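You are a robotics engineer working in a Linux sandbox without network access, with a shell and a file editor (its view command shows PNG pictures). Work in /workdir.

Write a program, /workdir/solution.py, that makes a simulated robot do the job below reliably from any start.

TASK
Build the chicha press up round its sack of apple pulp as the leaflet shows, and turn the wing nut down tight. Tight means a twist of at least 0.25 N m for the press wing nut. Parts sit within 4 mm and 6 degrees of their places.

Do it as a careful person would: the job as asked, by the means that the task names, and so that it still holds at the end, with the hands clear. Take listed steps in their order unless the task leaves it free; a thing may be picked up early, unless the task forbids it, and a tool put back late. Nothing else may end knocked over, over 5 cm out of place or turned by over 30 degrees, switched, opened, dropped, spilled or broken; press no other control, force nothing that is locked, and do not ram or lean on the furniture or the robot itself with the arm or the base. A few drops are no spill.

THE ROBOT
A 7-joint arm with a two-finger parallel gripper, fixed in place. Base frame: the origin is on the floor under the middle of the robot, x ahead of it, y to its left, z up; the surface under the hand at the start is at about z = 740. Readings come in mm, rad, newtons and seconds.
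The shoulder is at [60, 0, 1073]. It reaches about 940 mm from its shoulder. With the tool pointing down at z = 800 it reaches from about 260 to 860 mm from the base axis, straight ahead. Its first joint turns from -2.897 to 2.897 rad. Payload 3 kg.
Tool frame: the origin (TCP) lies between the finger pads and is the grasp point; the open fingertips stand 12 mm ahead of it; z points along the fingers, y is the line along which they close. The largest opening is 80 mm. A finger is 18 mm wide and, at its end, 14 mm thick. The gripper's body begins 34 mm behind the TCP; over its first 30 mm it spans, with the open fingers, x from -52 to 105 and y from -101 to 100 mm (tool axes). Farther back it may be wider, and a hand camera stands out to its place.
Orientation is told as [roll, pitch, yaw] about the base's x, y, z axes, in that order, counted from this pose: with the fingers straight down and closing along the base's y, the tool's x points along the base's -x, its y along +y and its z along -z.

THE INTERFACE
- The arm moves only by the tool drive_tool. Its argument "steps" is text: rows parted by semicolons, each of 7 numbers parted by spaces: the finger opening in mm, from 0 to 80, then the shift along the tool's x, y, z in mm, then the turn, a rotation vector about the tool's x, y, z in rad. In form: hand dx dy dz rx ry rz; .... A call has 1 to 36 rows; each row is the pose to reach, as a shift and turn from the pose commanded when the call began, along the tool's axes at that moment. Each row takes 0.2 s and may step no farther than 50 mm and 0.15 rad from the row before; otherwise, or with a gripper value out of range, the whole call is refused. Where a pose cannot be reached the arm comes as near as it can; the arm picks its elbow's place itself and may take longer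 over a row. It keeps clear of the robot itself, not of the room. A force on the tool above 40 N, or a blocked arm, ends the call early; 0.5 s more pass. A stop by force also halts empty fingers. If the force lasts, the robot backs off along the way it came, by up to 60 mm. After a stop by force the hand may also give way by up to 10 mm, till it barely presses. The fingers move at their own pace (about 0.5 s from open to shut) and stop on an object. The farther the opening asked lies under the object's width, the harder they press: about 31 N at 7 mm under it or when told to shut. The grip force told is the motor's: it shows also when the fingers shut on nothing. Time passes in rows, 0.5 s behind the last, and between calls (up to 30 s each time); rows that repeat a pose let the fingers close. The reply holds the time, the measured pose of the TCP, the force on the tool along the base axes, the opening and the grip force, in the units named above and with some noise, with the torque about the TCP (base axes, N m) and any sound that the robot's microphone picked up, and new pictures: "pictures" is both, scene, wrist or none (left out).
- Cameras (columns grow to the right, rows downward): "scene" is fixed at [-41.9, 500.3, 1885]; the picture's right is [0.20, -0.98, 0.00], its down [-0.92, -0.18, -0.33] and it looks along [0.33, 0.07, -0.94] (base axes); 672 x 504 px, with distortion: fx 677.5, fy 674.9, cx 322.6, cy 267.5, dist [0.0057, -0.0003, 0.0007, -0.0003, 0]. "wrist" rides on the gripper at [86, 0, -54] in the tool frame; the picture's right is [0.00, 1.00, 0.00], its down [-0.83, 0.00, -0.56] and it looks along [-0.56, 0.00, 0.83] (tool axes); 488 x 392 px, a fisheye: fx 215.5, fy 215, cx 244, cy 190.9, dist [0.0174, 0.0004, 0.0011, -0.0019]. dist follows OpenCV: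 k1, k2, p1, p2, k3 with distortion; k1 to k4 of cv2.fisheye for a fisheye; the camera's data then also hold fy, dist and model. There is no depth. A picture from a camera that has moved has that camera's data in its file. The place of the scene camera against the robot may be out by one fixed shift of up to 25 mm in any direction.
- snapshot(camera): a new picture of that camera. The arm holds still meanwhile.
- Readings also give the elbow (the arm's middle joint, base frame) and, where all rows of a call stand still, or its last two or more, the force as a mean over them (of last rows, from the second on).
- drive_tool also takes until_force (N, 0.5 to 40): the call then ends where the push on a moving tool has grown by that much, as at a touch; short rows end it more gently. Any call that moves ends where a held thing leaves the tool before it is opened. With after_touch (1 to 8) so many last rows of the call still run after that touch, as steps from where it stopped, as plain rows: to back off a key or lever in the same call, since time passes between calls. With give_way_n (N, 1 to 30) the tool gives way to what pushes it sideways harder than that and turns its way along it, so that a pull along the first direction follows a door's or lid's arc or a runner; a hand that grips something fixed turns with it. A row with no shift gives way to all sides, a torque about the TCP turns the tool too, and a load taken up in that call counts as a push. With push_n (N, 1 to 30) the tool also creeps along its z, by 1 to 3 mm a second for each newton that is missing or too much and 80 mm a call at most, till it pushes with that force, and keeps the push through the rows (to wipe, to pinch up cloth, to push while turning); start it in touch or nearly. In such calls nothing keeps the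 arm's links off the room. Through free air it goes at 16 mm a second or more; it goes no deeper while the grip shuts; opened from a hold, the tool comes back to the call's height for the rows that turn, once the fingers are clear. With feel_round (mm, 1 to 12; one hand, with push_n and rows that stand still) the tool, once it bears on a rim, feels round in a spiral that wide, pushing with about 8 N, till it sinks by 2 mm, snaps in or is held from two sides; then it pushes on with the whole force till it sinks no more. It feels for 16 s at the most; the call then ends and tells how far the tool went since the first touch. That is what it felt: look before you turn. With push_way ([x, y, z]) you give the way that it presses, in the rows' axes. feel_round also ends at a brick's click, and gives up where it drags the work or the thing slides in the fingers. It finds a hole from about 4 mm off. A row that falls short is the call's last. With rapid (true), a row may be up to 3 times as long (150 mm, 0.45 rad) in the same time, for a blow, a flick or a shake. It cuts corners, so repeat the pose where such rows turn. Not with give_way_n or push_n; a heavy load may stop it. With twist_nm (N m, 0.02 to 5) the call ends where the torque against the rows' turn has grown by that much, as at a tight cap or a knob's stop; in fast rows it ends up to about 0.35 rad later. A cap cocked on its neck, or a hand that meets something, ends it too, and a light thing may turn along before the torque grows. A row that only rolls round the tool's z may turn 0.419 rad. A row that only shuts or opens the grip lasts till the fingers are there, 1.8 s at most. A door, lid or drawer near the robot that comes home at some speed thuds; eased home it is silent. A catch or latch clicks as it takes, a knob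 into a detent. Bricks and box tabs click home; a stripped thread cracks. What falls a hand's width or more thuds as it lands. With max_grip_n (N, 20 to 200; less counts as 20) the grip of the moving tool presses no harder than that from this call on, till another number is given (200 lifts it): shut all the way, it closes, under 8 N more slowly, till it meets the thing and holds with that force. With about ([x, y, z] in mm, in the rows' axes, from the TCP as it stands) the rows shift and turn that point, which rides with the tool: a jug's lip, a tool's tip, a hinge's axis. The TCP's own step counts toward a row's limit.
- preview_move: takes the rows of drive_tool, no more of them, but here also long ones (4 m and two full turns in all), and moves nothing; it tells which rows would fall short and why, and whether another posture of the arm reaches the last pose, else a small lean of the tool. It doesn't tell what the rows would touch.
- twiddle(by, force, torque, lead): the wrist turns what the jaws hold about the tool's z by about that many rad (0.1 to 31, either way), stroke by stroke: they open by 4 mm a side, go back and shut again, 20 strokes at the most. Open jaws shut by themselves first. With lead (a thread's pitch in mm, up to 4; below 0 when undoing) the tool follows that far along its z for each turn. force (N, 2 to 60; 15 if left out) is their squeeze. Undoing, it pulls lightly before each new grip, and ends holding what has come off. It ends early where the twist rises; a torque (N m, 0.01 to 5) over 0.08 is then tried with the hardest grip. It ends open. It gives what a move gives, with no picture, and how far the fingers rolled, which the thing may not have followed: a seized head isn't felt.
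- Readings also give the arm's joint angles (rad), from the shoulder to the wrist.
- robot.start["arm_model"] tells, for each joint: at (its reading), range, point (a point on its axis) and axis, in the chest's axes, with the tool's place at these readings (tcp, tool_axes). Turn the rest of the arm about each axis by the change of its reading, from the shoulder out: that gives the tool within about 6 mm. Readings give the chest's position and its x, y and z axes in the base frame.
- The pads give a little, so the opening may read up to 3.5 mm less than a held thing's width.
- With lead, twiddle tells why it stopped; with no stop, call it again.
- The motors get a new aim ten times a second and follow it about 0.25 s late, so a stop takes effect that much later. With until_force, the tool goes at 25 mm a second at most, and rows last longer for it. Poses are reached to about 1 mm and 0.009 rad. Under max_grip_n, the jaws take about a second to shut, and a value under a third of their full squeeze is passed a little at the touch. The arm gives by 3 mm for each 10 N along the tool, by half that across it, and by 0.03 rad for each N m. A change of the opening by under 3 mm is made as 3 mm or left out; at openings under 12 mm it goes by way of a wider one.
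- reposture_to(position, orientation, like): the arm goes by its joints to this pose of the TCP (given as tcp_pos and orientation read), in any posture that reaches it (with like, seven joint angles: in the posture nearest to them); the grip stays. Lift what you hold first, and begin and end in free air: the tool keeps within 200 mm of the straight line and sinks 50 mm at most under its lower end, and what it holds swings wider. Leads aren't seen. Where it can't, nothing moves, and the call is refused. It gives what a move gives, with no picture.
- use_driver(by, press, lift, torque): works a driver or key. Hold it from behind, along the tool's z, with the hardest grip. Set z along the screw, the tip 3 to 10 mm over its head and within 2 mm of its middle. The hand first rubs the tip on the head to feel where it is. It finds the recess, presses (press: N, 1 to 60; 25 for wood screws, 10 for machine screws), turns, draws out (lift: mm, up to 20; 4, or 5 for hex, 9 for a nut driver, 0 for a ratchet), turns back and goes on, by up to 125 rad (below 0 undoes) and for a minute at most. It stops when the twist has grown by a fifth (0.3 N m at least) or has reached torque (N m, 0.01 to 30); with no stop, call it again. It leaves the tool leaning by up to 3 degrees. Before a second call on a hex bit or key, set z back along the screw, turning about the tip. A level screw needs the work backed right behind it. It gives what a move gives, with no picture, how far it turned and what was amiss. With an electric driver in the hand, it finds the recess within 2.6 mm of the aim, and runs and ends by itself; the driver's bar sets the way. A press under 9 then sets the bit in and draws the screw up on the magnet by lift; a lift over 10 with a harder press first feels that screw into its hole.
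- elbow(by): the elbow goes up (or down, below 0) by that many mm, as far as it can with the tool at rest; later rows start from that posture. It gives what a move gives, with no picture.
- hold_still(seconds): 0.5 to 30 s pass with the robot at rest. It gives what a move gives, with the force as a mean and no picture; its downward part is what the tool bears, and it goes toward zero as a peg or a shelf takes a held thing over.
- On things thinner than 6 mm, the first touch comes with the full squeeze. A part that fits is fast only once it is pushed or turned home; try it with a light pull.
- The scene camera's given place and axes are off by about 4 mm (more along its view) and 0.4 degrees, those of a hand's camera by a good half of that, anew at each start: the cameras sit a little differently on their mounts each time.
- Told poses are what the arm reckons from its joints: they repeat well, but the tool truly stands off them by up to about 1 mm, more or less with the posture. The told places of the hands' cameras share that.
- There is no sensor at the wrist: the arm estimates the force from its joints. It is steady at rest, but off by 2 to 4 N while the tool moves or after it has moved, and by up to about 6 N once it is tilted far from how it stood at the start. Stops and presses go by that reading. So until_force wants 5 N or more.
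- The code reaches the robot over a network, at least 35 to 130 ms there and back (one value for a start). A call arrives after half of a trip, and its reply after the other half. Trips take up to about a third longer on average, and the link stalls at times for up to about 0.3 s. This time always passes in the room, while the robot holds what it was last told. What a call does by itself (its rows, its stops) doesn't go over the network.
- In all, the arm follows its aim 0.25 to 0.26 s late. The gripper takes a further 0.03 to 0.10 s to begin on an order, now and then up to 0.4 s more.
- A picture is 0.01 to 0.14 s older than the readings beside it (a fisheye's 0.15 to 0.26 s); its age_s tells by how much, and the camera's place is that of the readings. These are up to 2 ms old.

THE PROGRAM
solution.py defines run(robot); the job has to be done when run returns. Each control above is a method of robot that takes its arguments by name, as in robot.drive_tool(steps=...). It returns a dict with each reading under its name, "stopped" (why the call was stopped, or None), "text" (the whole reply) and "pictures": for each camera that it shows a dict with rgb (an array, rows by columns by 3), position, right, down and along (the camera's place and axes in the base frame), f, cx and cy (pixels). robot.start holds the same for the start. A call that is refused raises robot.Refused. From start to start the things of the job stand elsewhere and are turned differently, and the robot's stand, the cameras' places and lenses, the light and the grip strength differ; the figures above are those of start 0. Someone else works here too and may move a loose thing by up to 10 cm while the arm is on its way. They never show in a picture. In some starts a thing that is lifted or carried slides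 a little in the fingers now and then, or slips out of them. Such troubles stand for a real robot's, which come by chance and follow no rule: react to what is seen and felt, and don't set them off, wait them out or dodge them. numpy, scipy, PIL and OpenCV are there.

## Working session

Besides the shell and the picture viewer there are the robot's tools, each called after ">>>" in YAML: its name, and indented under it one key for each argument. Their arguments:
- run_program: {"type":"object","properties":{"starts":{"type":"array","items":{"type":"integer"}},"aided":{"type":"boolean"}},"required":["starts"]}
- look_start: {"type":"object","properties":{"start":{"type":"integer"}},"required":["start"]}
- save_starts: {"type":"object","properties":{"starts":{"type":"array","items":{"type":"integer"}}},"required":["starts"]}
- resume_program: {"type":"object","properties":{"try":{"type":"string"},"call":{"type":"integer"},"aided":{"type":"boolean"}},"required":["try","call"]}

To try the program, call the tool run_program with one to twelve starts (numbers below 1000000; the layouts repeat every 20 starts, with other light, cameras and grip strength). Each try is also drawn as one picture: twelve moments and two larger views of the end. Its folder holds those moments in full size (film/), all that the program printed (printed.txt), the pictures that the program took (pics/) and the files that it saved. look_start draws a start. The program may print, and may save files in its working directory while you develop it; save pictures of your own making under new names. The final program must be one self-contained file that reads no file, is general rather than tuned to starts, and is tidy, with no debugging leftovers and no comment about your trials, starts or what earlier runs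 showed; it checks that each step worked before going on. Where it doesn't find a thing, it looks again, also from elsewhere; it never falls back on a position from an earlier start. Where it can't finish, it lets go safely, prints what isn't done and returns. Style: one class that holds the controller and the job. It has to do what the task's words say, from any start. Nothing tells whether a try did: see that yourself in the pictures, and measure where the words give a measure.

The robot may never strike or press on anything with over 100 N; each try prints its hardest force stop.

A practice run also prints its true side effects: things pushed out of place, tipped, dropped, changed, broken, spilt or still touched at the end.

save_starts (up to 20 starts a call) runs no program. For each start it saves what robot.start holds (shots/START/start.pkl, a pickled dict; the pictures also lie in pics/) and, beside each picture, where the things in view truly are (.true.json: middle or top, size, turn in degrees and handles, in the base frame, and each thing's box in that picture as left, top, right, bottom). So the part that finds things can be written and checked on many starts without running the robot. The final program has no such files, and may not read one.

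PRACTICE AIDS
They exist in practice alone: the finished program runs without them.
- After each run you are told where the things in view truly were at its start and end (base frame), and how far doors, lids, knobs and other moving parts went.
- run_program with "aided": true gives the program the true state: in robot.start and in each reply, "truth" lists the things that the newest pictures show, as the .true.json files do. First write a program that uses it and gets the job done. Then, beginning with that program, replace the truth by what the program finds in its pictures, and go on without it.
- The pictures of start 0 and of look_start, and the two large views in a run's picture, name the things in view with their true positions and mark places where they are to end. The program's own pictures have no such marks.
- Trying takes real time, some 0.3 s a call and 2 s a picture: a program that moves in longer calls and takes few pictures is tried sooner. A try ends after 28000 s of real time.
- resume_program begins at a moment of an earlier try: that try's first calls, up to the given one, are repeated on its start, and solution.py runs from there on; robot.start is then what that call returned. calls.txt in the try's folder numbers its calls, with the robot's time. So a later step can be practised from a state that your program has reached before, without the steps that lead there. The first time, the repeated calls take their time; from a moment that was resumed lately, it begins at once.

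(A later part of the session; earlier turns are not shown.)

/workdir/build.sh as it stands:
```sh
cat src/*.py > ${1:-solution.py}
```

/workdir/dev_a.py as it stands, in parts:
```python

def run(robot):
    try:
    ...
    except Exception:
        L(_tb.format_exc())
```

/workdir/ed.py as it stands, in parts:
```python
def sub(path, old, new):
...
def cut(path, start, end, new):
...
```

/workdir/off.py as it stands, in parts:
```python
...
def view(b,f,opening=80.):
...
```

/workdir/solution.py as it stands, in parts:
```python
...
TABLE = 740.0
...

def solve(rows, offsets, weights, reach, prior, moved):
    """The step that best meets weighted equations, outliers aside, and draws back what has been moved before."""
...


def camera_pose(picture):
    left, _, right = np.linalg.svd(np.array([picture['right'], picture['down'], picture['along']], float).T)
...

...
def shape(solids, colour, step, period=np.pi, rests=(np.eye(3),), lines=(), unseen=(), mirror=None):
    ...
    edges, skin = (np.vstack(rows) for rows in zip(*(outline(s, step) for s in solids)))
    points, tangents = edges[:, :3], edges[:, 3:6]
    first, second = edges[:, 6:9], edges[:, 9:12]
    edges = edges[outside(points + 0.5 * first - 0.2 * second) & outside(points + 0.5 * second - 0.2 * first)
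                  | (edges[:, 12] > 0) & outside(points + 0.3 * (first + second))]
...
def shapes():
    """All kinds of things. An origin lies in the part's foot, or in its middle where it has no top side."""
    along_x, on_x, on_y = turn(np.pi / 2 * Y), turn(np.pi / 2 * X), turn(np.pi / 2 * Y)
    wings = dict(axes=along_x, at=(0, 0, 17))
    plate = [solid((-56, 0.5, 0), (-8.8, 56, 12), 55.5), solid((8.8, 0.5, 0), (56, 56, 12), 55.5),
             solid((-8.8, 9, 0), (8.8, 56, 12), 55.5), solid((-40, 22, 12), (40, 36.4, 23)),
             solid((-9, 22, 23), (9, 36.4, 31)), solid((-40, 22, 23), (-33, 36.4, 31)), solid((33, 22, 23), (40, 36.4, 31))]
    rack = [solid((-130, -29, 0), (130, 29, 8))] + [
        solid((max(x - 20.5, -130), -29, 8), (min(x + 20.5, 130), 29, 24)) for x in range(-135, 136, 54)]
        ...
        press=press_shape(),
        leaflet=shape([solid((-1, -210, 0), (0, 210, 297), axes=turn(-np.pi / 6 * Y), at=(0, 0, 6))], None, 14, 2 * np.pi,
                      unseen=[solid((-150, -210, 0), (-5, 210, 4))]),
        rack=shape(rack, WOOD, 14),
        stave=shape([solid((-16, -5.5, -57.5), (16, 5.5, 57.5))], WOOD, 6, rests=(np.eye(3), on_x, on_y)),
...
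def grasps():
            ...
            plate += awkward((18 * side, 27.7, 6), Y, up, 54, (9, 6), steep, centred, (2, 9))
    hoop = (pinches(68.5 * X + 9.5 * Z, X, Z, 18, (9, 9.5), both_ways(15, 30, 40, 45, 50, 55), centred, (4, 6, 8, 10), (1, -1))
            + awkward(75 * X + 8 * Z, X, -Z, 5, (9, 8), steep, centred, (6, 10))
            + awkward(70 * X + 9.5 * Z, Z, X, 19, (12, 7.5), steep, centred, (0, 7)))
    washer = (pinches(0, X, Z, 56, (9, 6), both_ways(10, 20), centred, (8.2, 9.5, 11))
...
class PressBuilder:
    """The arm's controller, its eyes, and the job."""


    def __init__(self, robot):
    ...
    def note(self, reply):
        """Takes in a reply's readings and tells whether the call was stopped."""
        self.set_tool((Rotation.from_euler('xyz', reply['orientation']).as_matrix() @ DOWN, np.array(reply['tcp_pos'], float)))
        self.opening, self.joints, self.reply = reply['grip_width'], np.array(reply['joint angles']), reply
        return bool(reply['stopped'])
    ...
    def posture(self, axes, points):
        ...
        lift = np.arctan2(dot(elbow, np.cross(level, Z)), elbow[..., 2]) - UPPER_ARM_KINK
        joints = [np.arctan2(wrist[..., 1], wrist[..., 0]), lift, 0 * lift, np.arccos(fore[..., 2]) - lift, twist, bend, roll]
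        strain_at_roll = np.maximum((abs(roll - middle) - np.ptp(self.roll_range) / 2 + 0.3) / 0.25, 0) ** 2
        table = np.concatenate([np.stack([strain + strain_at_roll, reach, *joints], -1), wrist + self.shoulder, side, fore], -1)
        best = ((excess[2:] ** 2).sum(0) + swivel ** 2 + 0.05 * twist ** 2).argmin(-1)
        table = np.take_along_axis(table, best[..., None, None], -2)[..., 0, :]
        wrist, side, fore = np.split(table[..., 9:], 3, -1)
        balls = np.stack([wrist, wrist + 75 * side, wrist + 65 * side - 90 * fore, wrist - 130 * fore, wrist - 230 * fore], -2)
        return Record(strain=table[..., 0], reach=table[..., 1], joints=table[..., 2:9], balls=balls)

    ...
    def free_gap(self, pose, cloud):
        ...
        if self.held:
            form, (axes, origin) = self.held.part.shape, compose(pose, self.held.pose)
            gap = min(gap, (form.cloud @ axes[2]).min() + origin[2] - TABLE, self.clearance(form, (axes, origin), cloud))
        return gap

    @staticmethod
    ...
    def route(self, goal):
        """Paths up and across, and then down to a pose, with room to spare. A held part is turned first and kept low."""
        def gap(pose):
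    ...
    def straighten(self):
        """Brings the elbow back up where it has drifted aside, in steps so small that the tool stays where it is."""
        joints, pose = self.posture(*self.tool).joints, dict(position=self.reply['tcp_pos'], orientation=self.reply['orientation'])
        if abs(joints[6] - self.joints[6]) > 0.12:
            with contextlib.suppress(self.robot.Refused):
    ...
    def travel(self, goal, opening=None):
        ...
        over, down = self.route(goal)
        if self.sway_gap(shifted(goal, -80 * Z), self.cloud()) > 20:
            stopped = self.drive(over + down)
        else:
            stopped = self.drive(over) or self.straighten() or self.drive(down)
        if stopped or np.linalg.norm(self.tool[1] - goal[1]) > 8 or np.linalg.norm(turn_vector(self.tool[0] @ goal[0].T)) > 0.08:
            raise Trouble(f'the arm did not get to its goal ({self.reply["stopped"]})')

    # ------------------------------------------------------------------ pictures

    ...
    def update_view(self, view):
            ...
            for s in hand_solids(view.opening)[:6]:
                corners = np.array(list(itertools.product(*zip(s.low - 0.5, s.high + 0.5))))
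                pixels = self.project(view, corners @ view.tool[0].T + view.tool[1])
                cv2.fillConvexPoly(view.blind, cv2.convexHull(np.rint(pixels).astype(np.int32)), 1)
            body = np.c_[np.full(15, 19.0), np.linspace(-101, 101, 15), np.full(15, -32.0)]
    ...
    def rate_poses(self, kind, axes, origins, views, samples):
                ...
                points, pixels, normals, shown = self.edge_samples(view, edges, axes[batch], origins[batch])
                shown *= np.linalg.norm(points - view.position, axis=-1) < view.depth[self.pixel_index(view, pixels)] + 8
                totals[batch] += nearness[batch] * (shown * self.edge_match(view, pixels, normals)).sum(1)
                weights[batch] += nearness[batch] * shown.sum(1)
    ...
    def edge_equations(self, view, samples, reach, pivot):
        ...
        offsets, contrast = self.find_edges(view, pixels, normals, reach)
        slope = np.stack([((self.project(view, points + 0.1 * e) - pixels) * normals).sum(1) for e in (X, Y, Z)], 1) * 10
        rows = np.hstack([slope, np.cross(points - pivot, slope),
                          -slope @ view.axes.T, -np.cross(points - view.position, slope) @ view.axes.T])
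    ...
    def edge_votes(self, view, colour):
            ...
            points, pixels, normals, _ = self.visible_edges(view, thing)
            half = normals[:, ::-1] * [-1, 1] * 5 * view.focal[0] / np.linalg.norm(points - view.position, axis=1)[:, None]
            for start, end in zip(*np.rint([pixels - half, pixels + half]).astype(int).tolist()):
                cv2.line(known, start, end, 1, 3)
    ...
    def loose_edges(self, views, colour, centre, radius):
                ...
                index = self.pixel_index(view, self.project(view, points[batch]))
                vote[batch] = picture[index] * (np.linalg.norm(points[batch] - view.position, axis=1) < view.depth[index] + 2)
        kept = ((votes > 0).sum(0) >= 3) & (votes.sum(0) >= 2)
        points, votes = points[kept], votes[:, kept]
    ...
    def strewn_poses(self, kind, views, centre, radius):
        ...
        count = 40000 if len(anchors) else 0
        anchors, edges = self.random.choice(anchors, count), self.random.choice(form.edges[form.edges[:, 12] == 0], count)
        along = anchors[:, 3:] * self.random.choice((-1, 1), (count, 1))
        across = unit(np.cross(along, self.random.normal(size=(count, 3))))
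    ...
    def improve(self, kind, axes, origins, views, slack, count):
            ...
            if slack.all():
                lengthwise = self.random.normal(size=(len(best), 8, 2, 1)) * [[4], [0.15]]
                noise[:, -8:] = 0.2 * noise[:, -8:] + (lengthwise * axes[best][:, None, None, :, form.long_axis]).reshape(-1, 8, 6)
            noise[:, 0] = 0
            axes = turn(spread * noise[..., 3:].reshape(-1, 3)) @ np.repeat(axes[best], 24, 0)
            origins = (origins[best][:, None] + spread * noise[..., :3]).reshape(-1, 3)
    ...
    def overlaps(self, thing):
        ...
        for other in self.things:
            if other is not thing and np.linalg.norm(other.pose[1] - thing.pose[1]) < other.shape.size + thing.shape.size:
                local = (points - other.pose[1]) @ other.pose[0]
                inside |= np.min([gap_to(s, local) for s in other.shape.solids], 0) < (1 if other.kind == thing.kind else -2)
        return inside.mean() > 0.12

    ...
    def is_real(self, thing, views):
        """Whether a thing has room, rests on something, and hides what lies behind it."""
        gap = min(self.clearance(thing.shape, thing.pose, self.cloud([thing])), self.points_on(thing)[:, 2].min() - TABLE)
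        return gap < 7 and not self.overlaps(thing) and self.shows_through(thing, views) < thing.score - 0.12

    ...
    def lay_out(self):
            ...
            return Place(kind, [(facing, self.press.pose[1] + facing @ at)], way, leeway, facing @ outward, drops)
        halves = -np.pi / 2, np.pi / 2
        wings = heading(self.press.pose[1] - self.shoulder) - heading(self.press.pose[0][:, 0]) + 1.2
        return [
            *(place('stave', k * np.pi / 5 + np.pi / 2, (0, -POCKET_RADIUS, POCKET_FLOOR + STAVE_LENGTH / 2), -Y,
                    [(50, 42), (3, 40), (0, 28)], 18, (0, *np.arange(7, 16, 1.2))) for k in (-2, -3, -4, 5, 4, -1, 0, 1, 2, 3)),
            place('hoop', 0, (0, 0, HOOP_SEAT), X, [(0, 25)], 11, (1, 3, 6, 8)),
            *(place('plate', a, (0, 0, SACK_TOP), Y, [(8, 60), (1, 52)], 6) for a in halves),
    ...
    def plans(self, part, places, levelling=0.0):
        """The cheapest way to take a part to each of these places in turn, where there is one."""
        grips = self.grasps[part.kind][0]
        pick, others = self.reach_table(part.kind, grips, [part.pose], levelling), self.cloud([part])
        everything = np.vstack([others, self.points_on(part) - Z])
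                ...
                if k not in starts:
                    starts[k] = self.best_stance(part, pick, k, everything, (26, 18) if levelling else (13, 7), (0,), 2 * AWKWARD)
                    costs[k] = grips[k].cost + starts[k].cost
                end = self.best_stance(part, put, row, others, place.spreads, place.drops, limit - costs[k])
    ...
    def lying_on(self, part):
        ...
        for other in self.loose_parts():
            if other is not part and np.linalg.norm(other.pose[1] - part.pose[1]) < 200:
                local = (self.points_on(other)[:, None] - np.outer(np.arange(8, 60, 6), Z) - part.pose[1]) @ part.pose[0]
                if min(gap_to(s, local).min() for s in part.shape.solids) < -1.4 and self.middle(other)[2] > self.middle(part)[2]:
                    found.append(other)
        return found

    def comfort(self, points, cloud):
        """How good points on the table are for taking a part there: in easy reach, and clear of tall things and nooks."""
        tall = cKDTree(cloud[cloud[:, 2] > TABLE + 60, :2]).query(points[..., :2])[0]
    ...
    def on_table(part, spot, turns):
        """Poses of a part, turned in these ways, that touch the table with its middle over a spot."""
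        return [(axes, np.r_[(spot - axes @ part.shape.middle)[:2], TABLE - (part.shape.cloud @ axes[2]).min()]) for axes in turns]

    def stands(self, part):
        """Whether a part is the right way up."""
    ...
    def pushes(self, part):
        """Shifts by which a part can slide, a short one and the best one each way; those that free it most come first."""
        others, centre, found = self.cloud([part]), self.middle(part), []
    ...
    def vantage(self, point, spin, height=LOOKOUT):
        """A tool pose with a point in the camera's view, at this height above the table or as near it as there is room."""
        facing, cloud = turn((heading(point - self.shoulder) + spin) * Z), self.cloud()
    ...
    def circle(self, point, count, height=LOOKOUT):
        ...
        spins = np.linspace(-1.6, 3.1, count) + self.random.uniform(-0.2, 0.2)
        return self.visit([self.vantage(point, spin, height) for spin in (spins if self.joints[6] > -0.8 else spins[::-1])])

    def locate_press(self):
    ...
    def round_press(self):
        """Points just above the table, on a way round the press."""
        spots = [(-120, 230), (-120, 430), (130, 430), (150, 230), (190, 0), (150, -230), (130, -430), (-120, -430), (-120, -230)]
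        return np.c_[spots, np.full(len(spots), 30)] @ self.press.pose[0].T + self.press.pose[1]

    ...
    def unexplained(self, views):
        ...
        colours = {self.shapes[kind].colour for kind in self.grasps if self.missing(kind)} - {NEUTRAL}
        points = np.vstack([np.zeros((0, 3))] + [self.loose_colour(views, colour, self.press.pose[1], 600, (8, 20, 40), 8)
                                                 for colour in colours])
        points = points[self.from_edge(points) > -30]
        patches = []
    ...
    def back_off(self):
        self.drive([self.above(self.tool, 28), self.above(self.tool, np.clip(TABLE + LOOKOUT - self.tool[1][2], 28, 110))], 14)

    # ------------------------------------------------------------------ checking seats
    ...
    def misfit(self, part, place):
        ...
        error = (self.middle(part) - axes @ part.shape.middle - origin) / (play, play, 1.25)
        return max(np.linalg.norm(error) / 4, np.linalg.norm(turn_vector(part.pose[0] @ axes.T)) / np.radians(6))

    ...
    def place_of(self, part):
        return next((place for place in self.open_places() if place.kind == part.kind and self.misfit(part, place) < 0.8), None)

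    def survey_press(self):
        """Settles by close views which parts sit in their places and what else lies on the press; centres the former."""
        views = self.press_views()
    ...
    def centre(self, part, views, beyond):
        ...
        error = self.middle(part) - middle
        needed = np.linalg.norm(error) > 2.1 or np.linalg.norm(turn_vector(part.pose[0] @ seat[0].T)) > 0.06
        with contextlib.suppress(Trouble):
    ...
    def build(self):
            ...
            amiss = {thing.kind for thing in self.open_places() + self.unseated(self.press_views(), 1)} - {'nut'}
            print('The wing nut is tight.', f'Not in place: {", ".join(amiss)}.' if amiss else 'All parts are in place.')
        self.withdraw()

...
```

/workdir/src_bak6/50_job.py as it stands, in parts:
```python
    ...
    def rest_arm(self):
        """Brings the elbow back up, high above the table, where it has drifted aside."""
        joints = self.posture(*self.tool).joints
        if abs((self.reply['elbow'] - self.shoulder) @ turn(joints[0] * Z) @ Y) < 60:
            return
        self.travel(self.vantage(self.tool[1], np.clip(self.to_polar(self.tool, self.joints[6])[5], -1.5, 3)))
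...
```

```bash
cd /workdir && cat > e_tidy.py <<'EOF'
from ed import *
sub(H, """    points, tangents = edges[:, :3], edges[:, 3:6]
    first, second = edges[:, 6:9], edges[:, 9:12]
""", """    points, first, second = edges[:, :3], edges[:, 6:9], edges[:, 9:12]
""")
sub(H, """    along_x, on_x, on_y = turn(np.pi / 2 * Y), turn(np.pi / 2 * X), turn(np.pi / 2 * Y)
    wings = dict(axes=along_x, at=(0, 0, 17))
""", """    on_x, on_y = turn(np.pi / 2 * X), turn(np.pi / 2 * Y)
    wings = dict(axes=on_y, at=(0, 0, 17))
    sheet = solid((-1, -210, 0), (0, 210, 297), axes=turn(-np.pi / 6 * Y), at=(0, 0, 6))
""")
sub(H, """             solid((-9, 22, 23), (9, 36.4, 31)), solid((-40, 22, 23), (-33, 36.4, 31)), solid((33, 22, 23), (40, 36.4, 31))]
""", """             *(solid((low, 22, 23), (high, 36.4, 31)) for low, high in ((-9, 9), (-40, -33), (33, 40)))]
""")
sub(H, """        leaflet=shape([solid((-1, -210, 0), (0, 210, 297), axes=turn(-np.pi / 6 * Y), at=(0, 0, 6))], None, 14, 2 * np.pi,
                      unseen=[solid((-150, -210, 0), (-5, 210, 4))]),
""", """        leaflet=shape([sheet], None, 14, 2 * np.pi, unseen=[solid((-150, -210, 0), (-5, 210, 4))]),
""")
sub(H, """    hoop = (pinches(68.5 * X + 9.5 * Z, X, Z, 18, (9, 9.5), both_ways(15, 30, 40, 45, 50, 55), centred, (4, 6, 8, 10), (1, -1))
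""", """    hoop = (pinches(68.5 * X + 9.5 * Z, X, Z, 18, (9, 9.5), both_ways(15, 30, 40, 45, 50, 55), centred, (4, 6, 8, 10),
                    flips=(1, -1))
""")
sub(H, """def camera_pose(picture):""", """def apart(a, b):
    \"\"\"The distance and the angle between two poses.\"\"\"
    return np.linalg.norm(a[1] - b[1]), np.linalg.norm(turn_vector(a[0] @ b[0].T))


def camera_pose(picture):""") if False else None
sub(H, """def solve(rows""", """def angle_between(axes, other):
    return np.linalg.norm(turn_vector(axes @ other.T))


def solve(rows""")
sub(H, '''its eyes, and the job."""

''', '''its eyes, and the job."""
''')
sub(A, """        self.set_tool((Rotation.from_euler('xyz', reply['orientation']).as_matrix() @ DOWN, np.array(reply['tcp_pos'], float)))
""", """        axes = Rotation.from_euler('xyz', reply['orientation']).as_matrix() @ DOWN
        self.set_tool((axes, np.array(reply['tcp_pos'], float)))
""")
sub(A, """        joints = [np.arctan2(wrist[..., 1], wrist[..., 0]), lift, 0 * lift, np.arccos(fore[..., 2]) - lift, twist, bend, roll]
        strain_at_roll = np.maximum((abs(roll - middle) - np.ptp(self.roll_range) / 2 + 0.3) / 0.25, 0) ** 2
        table = np.concatenate([np.stack([strain + strain_at_roll, reach, *joints], -1), wrist + self.shoulder, side, fore], -1)
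""", """        swing, fold = np.arctan2(wrist[..., 1], wrist[..., 0]), np.arccos(fore[..., 2]) - lift
        strain += np.maximum((abs(roll - middle) - np.ptp(self.roll_range) / 2 + 0.3) / 0.25, 0) ** 2
        table = np.stack([strain, reach, swing, lift, 0 * lift, fold, twist, bend, roll], -1)
        table = np.concatenate([table, wrist + self.shoulder, side, fore], -1)
""")
sub(A, """        balls = np.stack([wrist, wrist + 75 * side, wrist + 65 * side - 90 * fore, wrist - 130 * fore, wrist - 230 * fore], -2)
""", """        offsets = (0, 0), (75, 0), (65, 90), (0, 130), (0, 230)
        balls = np.stack([wrist + aside * side - back * fore for aside, back in offsets], -2)
""")
sub(A, """            form, (axes, origin) = self.held.part.shape, compose(pose, self.held.pose)
            gap = min(gap, (form.cloud @ axes[2]).min() + origin[2] - TABLE, self.clearance(form, (axes, origin), cloud))
""", """            form, (axes, origin) = self.held.part.shape, compose(pose, self.held.pose)
            height = (form.cloud @ axes[2]).min() + origin[2] - TABLE
            gap = min(gap, height, self.clearance(form, (axes, origin), cloud))
""")
sub(A, '''"""Paths up and across, and then down to a pose, with room to spare. A held part is turned first and kept low."""''',
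 '''"""Paths up and across, then down to a pose, with room to spare. A held part is turned first and kept low."""''')
sub(A, """        joints, pose = self.posture(*self.tool).joints, dict(position=self.reply['tcp_pos'], orientation=self.reply['orientation'])
""", """        joints = self.posture(*self.tool).joints
        pose = dict(position=self.reply['tcp_pos'], orientation=self.reply['orientation'])
""")
cut(A, "        if self.sway_gap(shifted(goal, -80 * Z)", None, """        if self.sway_gap(shifted(goal, -80 * Z), self.cloud()) > 20:
            stopped = self.drive(over + down)
        elif not (stopped := self.drive(over)):
            self.straighten()
            stopped = self.drive(down)
        if stopped or np.linalg.norm(self.tool[1] - goal[1]) > 8 or angle_between(self.tool[0], goal[0]) > 0.08:
            raise Trouble(f'the arm did not get to its goal ({self.reply["stopped"]})')
""")
sub(V, """                corners = np.array(list(itertools.product(*zip(s.low - 0.5, s.high + 0.5))))
                pixels = self.project(view, corners @ view.tool[0].T + view.tool[1])
""", """                points = corners([solid(s.low - 0.5, s.high + 0.5)])
                pixels = self.project(view, points @ view.tool[0].T + view.tool[1])
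""")
sub(V, """                shown *= np.linalg.norm(points - view.position, axis=-1) < view.depth[self.pixel_index(view, pixels)] + 8
""", """                distances = np.linalg.norm(points - view.position, axis=-1)
                shown *= distances < view.depth[self.pixel_index(view, pixels)] + 8
""")
sub(V, """        slope = np.stack([((self.project(view, points + 0.1 * e) - pixels) * normals).sum(1) for e in (X, Y, Z)], 1) * 10
""", """        moves = [(self.project(view, points + 0.1 * axis) - pixels) / 0.1 for axis in (X, Y, Z)]
        slope = np.stack([(move * normals).sum(1) for move in moves], 1)
""")
sub(S, """            half = normals[:, ::-1] * [-1, 1] * 5 * view.focal[0] / np.linalg.norm(points - view.position, axis=1)[:, None]
""", """            distances = np.linalg.norm(points - view.position, axis=1, keepdims=True)
            half = normals[:, ::-1] * [-1, 1] * 5 * view.focal[0] / distances
""")
sub(S, """                vote[batch] = picture[index] * (np.linalg.norm(points[batch] - view.position, axis=1) < view.depth[index] + 2)
""", """                in_front = np.linalg.norm(points[batch] - view.position, axis=1) < view.depth[index] + 2
                vote[batch] = picture[index] * in_front
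""")
sub(S, """        anchors, edges = self.random.choice(anchors, count), self.random.choice(form.edges[form.edges[:, 12] == 0], count)
""", """        anchors = self.random.choice(anchors, count)
        edges = self.random.choice(form.edges[form.edges[:, 12] == 0], count)
""")
sub(S, """                lengthwise = self.random.normal(size=(len(best), 8, 2, 1)) * [[4], [0.15]]
                noise[:, -8:] = 0.2 * noise[:, -8:] + (lengthwise * axes[best][:, None, None, :, form.long_axis]).reshape(-1, 8, 6)
""", """                lengthwise = self.random.normal(size=(len(best), 8, 2, 1)) * [[4], [0.15]]
                lengthwise = lengthwise * axes[best][:, None, None, :, form.long_axis]
                noise[:, -8:] = 0.2 * noise[:, -8:] + lengthwise.reshape(-1, 8, 6)
""")
sub(S, """            if other is not thing and np.linalg.norm(other.pose[1] - thing.pose[1]) < other.shape.size + thing.shape.size:
                local = (points - other.pose[1]) @ other.pose[0]
                inside |= np.min([gap_to(s, local) for s in other.shape.solids], 0) < (1 if other.kind == thing.kind else -2)
""", """            reach = other.shape.size + thing.shape.size
            if other is not thing and np.linalg.norm(other.pose[1] - thing.pose[1]) < reach:
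                local, least = (points - other.pose[1]) @ other.pose[0], 1 if other.kind == thing.kind else -2
                inside |= np.min([gap_to(s, local) for s in other.shape.solids], 0) < least
""")
sub(S, """        gap = min(self.clearance(thing.shape, thing.pose, self.cloud([thing])), self.points_on(thing)[:, 2].min() - TABLE)
""", """        height = self.points_on(thing)[:, 2].min() - TABLE
        gap = min(height, self.clearance(thing.shape, thing.pose, self.cloud([thing])))
""")
sub(P, """        halves = -np.pi / 2, np.pi / 2
""", """        pockets, halves = np.array([-2, -3, -4, 5, 4, -1, 0, 1, 2, 3]) * np.pi / 5, (-np.pi / 2, np.pi / 2)
""")
sub(P, """            *(place('stave', k * np.pi / 5 + np.pi / 2, (0, -POCKET_RADIUS, POCKET_FLOOR + STAVE_LENGTH / 2), -Y,
                    [(50, 42), (3, 40), (0, 28)], 18, (0, *np.arange(7, 16, 1.2))) for k in (-2, -3, -4, 5, 4, -1, 0, 1, 2, 3)),
""", """            *(place('stave', a + np.pi / 2, (0, -POCKET_RADIUS, POCKET_FLOOR + STAVE_LENGTH / 2), -Y,
                    [(50, 42), (3, 40), (0, 28)], 18, (0, *np.arange(7, 16, 1.2))) for a in pockets),
""")
sub(P, """                    starts[k] = self.best_stance(part, pick, k, everything, (26, 18) if levelling else (13, 7), (0,), 2 * AWKWARD)
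""", """                    starts[k] = self.best_stance(part, pick, k, everything, spreads, (0,), 2 * AWKWARD)
""")
sub(P, """        grips = self.grasps[part.kind][0]
        pick,""", """        grips, spreads = self.grasps[part.kind][0], (26, 18) if levelling else (13, 7)
        pick,""")
sub(P, """            if other is not part and np.linalg.norm(other.pose[1] - part.pose[1]) < 200:
                local = (self.points_on(other)[:, None] - np.outer(np.arange(8, 60, 6), Z) - part.pose[1]) @ part.pose[0]
                if min(gap_to(s, local).min() for s in part.shape.solids) < -1.4 and self.middle(other)[2] > self.middle(part)[2]:
                    found.append(other)
""", """            if self.middle(other)[2] > self.middle(part)[2] and np.linalg.norm(other.pose[1] - part.pose[1]) < 200:
                below = self.points_on(other)[:, None] - np.outer(np.arange(8, 60, 6), Z)
                if min(gap_to(s, (below - part.pose[1]) @ part.pose[0]).min() for s in part.shape.solids) < -1.4:
                    found.append(other)
""")
sub(P, '''"""How good points on the table are for taking a part there: in easy reach, and clear of tall things and nooks."""''',
 '''"""How good points on the table are for taking a part there: in easy reach, clear of tall things and nooks."""''')
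sub(P, """        return [(axes, np.r_[(spot - axes @ part.shape.middle)[:2], TABLE - (part.shape.cloud @ axes[2]).min()]) for axes in turns]
""", """        return [(axes, np.r_[(spot - axes @ part.shape.middle)[:2], TABLE - (part.shape.cloud @ axes[2]).min()])
                for axes in turns]
""")
sub(P, '''"""Shifts by which a part can slide, a short one and the best one each way; those that free it most come first."""''',
 '''"""Shifts by which a part can slide, a short one and the best one each way; the most freeing come first."""''')
sub(U, '''"""A tool pose with a point in the camera's view, at this height above the table or as near it as there is room."""''',
 '''"""A tool pose with a point in the camera's view, at this height above the table or as low as there is room."""''')
sub(U, """        return self.visit([self.vantage(point, spin, height) for spin in (spins if self.joints[6] > -0.8 else spins[::-1])])
""", """        spins = spins if self.joints[6] > -0.8 else spins[::-1]
        return self.visit([self.vantage(point, spin, height) for spin in spins])
""")
sub(U, """        spots = [(-120, 230), (-120, 430), (130, 430), (150, 230), (190, 0), (150, -230), (130, -430), (-120, -430), (-120, -230)]
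""", """        side = [(-120, 230), (-120, 430), (130, 430), (150, 230)]
        spots = [*side, (190, 0), *((x, -y) for x, y in side[::-1])]
""")
sub(U, """        points = np.vstack([np.zeros((0, 3))] + [self.loose_colour(views, colour, self.press.pose[1], 600, (8, 20, 40), 8)
                                                 for colour in colours])
""", """        found = [self.loose_colour(views, colour, self.press.pose[1], 600, (8, 20, 40), 8) for colour in colours]
        points = np.vstack([np.zeros((0, 3)), *found])
""")
sub(J, """        self.drive([self.above(self.tool, 28), self.above(self.tool, np.clip(TABLE + LOOKOUT - self.tool[1][2], 28, 110))], 14)
""", """        rise = np.clip(TABLE + LOOKOUT - self.tool[1][2], 28, 110)
        self.drive([self.above(self.tool, 28), self.above(self.tool, rise)], 14)
""")
sub(J, """        return next((place for place in self.open_places() if place.kind == part.kind and self.misfit(part, place) < 0.8), None)
""", """        \"\"\"The open place in which a part sits, if any.\"\"\"
        places = [place for place in self.open_places() if place.kind == part.kind]
        return next((place for place in places if self.misfit(part, place) < 0.8), None)
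""")
sub(J, '''"""Settles by close views which parts sit in their places and what else lies on the press; centres the former."""''',
 '''"""Settles by close views which parts sit in their places, centres them, and finds what else lies there."""''')
sub(J, """            print('The wing nut is tight.', f'Not in place: {", ".join(amiss)}.' if amiss else 'All parts are in place.')
""", """            verdict = f'Not in place: {", ".join(amiss)}' if amiss else 'All parts are in place'
            print(f'The wing nut is tight. {verdict}.')
""")
sub(J, "np.linalg.norm(turn_vector(part.pose[0] @ axes.T)) / np.radians(6)", "angle_between(part.pose[0], axes) / np.radians(6)")
sub(J, "np.linalg.norm(turn_vector(part.pose[0] @ seat[0].T)) > 0.06", "angle_between(part.pose[0], seat[0]) > 0.06")
EOF
python e_tidy.py && bash build.sh && awk 'length>120 {print FILENAME":"FNR": "length": "$0}' src/*.py; python --version; python -c "import ast,sys; ast.parse(open('solution.py').read())"; cat off.py | head -80; cat t47.py
```

```text
Python 3.13.15
import subprocess,importlib,sys
import os
if not os.environ.get('NOBUILD'): subprocess.run(['bash','/workdir/build.sh','/workdir/sol_off.py'],cwd='/workdir')
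import sol_off as S
from sol_off import *
import cam,pickle,glob,time
from cam import save
np.set_printoptions(precision=2,suppress=True,linewidth=170)
SH=S.shapes()
def blank():
    b=object.__new__(S.PressBuilder); b.shapes=SH; b.held=None; b.lens=(np.array([[0,1,0],[-.827,0,-.5623],[-.5623,0,.827]]).T,np.array([85.8,0,-53.9])); b.opening=80.; b.mount=np.zeros(6); b.white=np.array([-.04,-.05]); b.things=[]; b.mishaps=[]; b.nooks=[]; b.views=[]; b.random=np.random.default_rng(0); return b
def tool_of(c):
    A=cam.axes(c); M=np.array([[0,1,0],[-.827,0,-.5623],[-.5623,0,.827]]); R=A.T@M
    return R,np.array(c['position'])-R@[85.8,0,-53.9]
def views_of(b,d): return [b.make_view(c,tool_of(c)) for c in (cam.loadpic(f) for f in sorted(glob.glob(f'/workdir/runs/{d}/pics/*wrist.png')))]
def draw(b,v,things,box=None,k=2,blind=False,r=1):
    x,y,w,h=box or (0,0,v.rgb.shape[1],v.rgb.shape[0]); x=max(0,min(x,v.rgb.shape[1]-w)); y=max(0,min(y,v.rgb.shape[0]-h))
    im=v.rgb.copy()
    if blind: im[v.blind>0]//=2
    im=cv2.resize(im[y:y+h,x:x+w],None,fx=k,fy=k,interpolation=cv2.INTER_CUBIC); im=np.clip((im/255.)**.7*280,0,255).astype(np.uint8)
    for t in things:
        for u,w_ in b.visible_edges(v,t)[1]: cv2.circle(im,(int(((u-x+.5)*k-.5)*8),int(((w_-y+.5)*k-.5)*8)),int(8*r),(0,255,255),-1,cv2.LINE_AA,3)
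    return im
def zoom(b,v,t,w=130,h=100,k=4):
    u=b.project(v,t.shape.cloud.mean(0)@t.pose[0].T+t.pose[1]).astype(int); return draw(b,v,[t],(u[0]-w//2,u[1]-h//2,w,h),k)
def sheet(ims,n,name='a.png'):
    ims=list(ims)+[ims[0]*0]*(-len(ims)%n); save(name,np.vstack([np.hstack(ims[k:k+n]) for k in range(0,len(ims),n)]))
KIND={'oak stave':'stave','press block':'block','half plate':'plate','iron hoop':'hoop','thrust washer':'washer','press wing nut':'nut'}
def true_things(b,T):
    out=[]
    for t in T:
        k=KIND.get(t['name'])
        if not k or t['tilt']: continue
        R=turn(np.radians(t['yaw'])*Z); c=np.array(t['centre'],float); z=t['foot_top_z'][0]
        c[2]=z+{'stave':57.5,'block':22.5,'washer':6}.get(k,0)
        if k=='plate': c-=R@Y*28
        out.append(b.thing(k,(R,c)))
    return out
def survey_dir(i):
    return '005_start17' if i==17 else sorted(d.split('/')[-1] for d in glob.glob(f'/workdir/runs/01[01]_start{i}'))[-1]
def survey(i):
    b=blank(); s=cam.start(i); b.shoulder=np.array([60,0,1073.]); b.roll_range=[-3.648,2.077]; b.views=views_of(b,survey_dir(i)); b.balance_white(b.views[1:4],b.views[2].tool[1]); 
    for v in b.views: b.update_view(v)
    return b
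GR=S.grasps()
def scene(i):
    """true upright parts + detected rest"""
    b=blank(); b.grasps=GR; b.shoulder=np.array([60,0,1073.]); b.roll_range=[-3.648,2.077]
    _,T=pickle.load(open(f'/workdir/v/s{i}.pkl','rb')); tr=cam.truth(i); b.things=true_things(b,tr)
    for k,p in T:
        x=b.thing(k,p)
        if k in('press','rack','leaflet','nut') or k=='stave' and abs(p[0][2,2])<.95: b.things.append(x)
        if k=='press': b.press=x
    b.seen_on_table=[b.middle(t)[:2] for t in b.things if t.kind!='leaflet']; b.places=b.lay_out()
    return b
def load(d,state=None):
    f=sorted(glob.glob(f'/workdir/runs/{d}/state_*.pkl')); f=f[0] if state is None else (f[state] if isinstance(state,int) else glob.glob(f'/workdir/runs/{d}/*_{state}.pkl')[0])
    st=pickle.load(open(f,'rb')); b=blank(); b.grasps=GR
    b.mount,b.white,b.lens,b.shoulder,b.roll_range,b.seen_on_table=st['mount'],st['white'],st['lens'],st['shoulder'],st['roll_range'],st['seen']
    for k,p,pl,sc in st['things']:
        if k=='washer' and not st.get('v'): p=p[0],p[1]+6*p[0][:,2]
        t=b.thing(k,p); t.place,t.score,t.doubtful=pl,sc,False; b.things.append(t)
        if k=='press': b.press=t
    b.places=b.lay_out()
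    for t in b.things: t.place=min((q for q in b.places if q.kind==t.kind),key=lambda q:b.misfit(t,q)) if t.place else None
    return b
def pics(d): return sorted(glob.glob(f'/workdir/runs/{d}/pics/*wrist.png'),key=lambda f:int(f.split('/')[-1].split('_')[0]))
def view(b,f,opening=80.):
    c=cam.loadpic(f); b.opening=opening; return b.make_view(c,compose(camera_pose(c),inverse(b.lens)))
def top(b,size=260,k=.75,label=''):
    P=b.press.pose; n=int(2*size*k); im=np.full((n,n,3),235,np.uint8)
    col=dict(press=(200,60,60),rack=(200,200,150),stave=(210,140,20),block=(120,50,20),plate=(230,190,60),hoop=(50,50,50),washer=(90,120,200),nut=(255,0,120),leaflet=(180,180,180))
    f=lambda p:(int(n/2+p[1]*k),int(n/2+p[0]*k))
    pts=[(p[2],f(p),col[t.kind]) for t in b.things for p in ((t.shape.cloud@t.pose[0].T+t.pose[1])-P[1])@P[0]]
    for z,q,c in sorted(pts): cv2.circle(im,q,2,tuple(int(x*(1-z/400)) for x in c),-1)
    s=(b.shoulder-P[1])@P[0]; cv2.line(im,f(unit(s*[1,1,0])*200),f(unit(s*[1,1,0])*260),(0,160,0),2); cv2.putText(im,label,(5,20),0,.6,(0,0,0),2); cv2.rectangle(im,(0,0),(n-1,n-1),(0,0,0))
    return im
def pic_of(d,call):
    """picture file taken by this call (a snapshot)"""
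    n=[int(l.split()[0]) for l in open(f'/workdir/runs/{d}/calls.txt') if l.split()[-1]=='snapshot']
from off import *
seed=int(sys.argv[1])
for i in map(int,sys.argv[2:]):
    b=scene(i); rg=np.random.default_rng(seed*100+i); t=time.time(); out=[]
    b.shoulder=b.shoulder+np.r_[rg.normal(size=2)*3,0]
    for x in b.loose_parts():
        m=b.middle(x); x.pose=compose((turn(rg.normal()*.015*Z),m+np.r_[rg.normal(size=2)*1.0,0]),shifted(x.pose,-m))
    for pl in b.places: ladder(b,pl,out)
    print(i,'%.0fs'%(time.time()-t),' '.join(out),flush=True)
```

```bash
cd /workdir && export OMP_NUM_THREADS=1 OPENBLAS_NUM_THREADS=1 && cat > lint.py <<'EOF'
import ast,sys,collections,re
src=open(sys.argv[1]).read(); tree=ast.parse(src)
for f in ast.walk(tree):
    if isinstance(f,ast.FunctionDef):
        st={n.id for n in ast.walk(f) if isinstance(n,ast.Name) and isinstance(n.ctx,ast.Store)}|{a.arg for a in f.args.args}
        ld={n.id for n in ast.walk(f) if isinstance(n,ast.Name) and isinstance(n.ctx,ast.Load)}
        u=st-ld-{'_','self'}
        if u: print('unused in',f.name,u)
        if len(re.findall(r'\b'+f.name+r'\b',src))<2 and f.name not in('run','__init__'): print('never used',f.name)
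top={n.name for n in tree.body if isinstance(n,(ast.FunctionDef,ast.ClassDef))}
for n in tree.body:
    if isinstance(n,ast.Assign):
        for x in ast.walk(n.targets[0]):
            if isinstance(x,ast.Name):
                top.add(x.id)
                if len(re.findall(r'\b'+x.id+r'\b',src))<2: print('const unused',x.id)
for f in ast.walk(tree):
    if isinstance(f,ast.FunctionDef):
        st={n.id for n in ast.walk(f) if isinstance(n,ast.Name) and isinstance(n.ctx,ast.Store)}|{a.arg for a in f.args.args}
        if st&top: print('shadow in',f.name,st&top)
EOF
python lint.py solution.py
(time python t47.py 1 3 14) 2>&1 | tail -6
cat src_bak7/*.py > sol_off.py; (time NOBUILD=1 python t47.py 1 3 14) 2>&1 | tail -6
```

```text
3 39s 0 13 13 13 13 13 13 13 13 13 1 0 p9(t0 w18 d0) 0 0 0 nut PARK(15 w13 t19,19 z1 0s) n0(t0 w36 d0)
14 45s 0 13 13 13 13 13 13 13 s9(t29 w32 d11) stave PARK(2 w32 t3,0 z0 3s) stave PARK(13 w32 t29,59 z1 3s) s5(t7 w32 d13) 1 0 0 0 0 0 0

real	1m25.307s
user	1m23.164s
sys	0m2.077s
3 40s 0 13 13 13 13 13 13 13 13 13 1 0 p9(t0 w18 d0) 0 0 0 nut PARK(15 w13 t19,19 z1 0s) n0(t0 w36 d0)
14 47s 0 13 13 13 13 13 13 13 s9(t29 w32 d11) stave PARK(2 w32 t3,0 z0 3s) stave PARK(13 w32 t29,59 z1 3s) s5(t7 w32 d13) 1 0 0 0 0 0 0

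real	1m28.937s
user	1m26.759s
sys	0m2.143s
```

```bash
cd /workdir && bash build.sh && cat dev_log.py dev_truth.py dev_a.py >> solution.py && python -c "import ast; ast.parse(open('solution.py').read())" && df -h . | tail -1
```

```text
/dev/vda        252G  4.5G   77G   6% /
```

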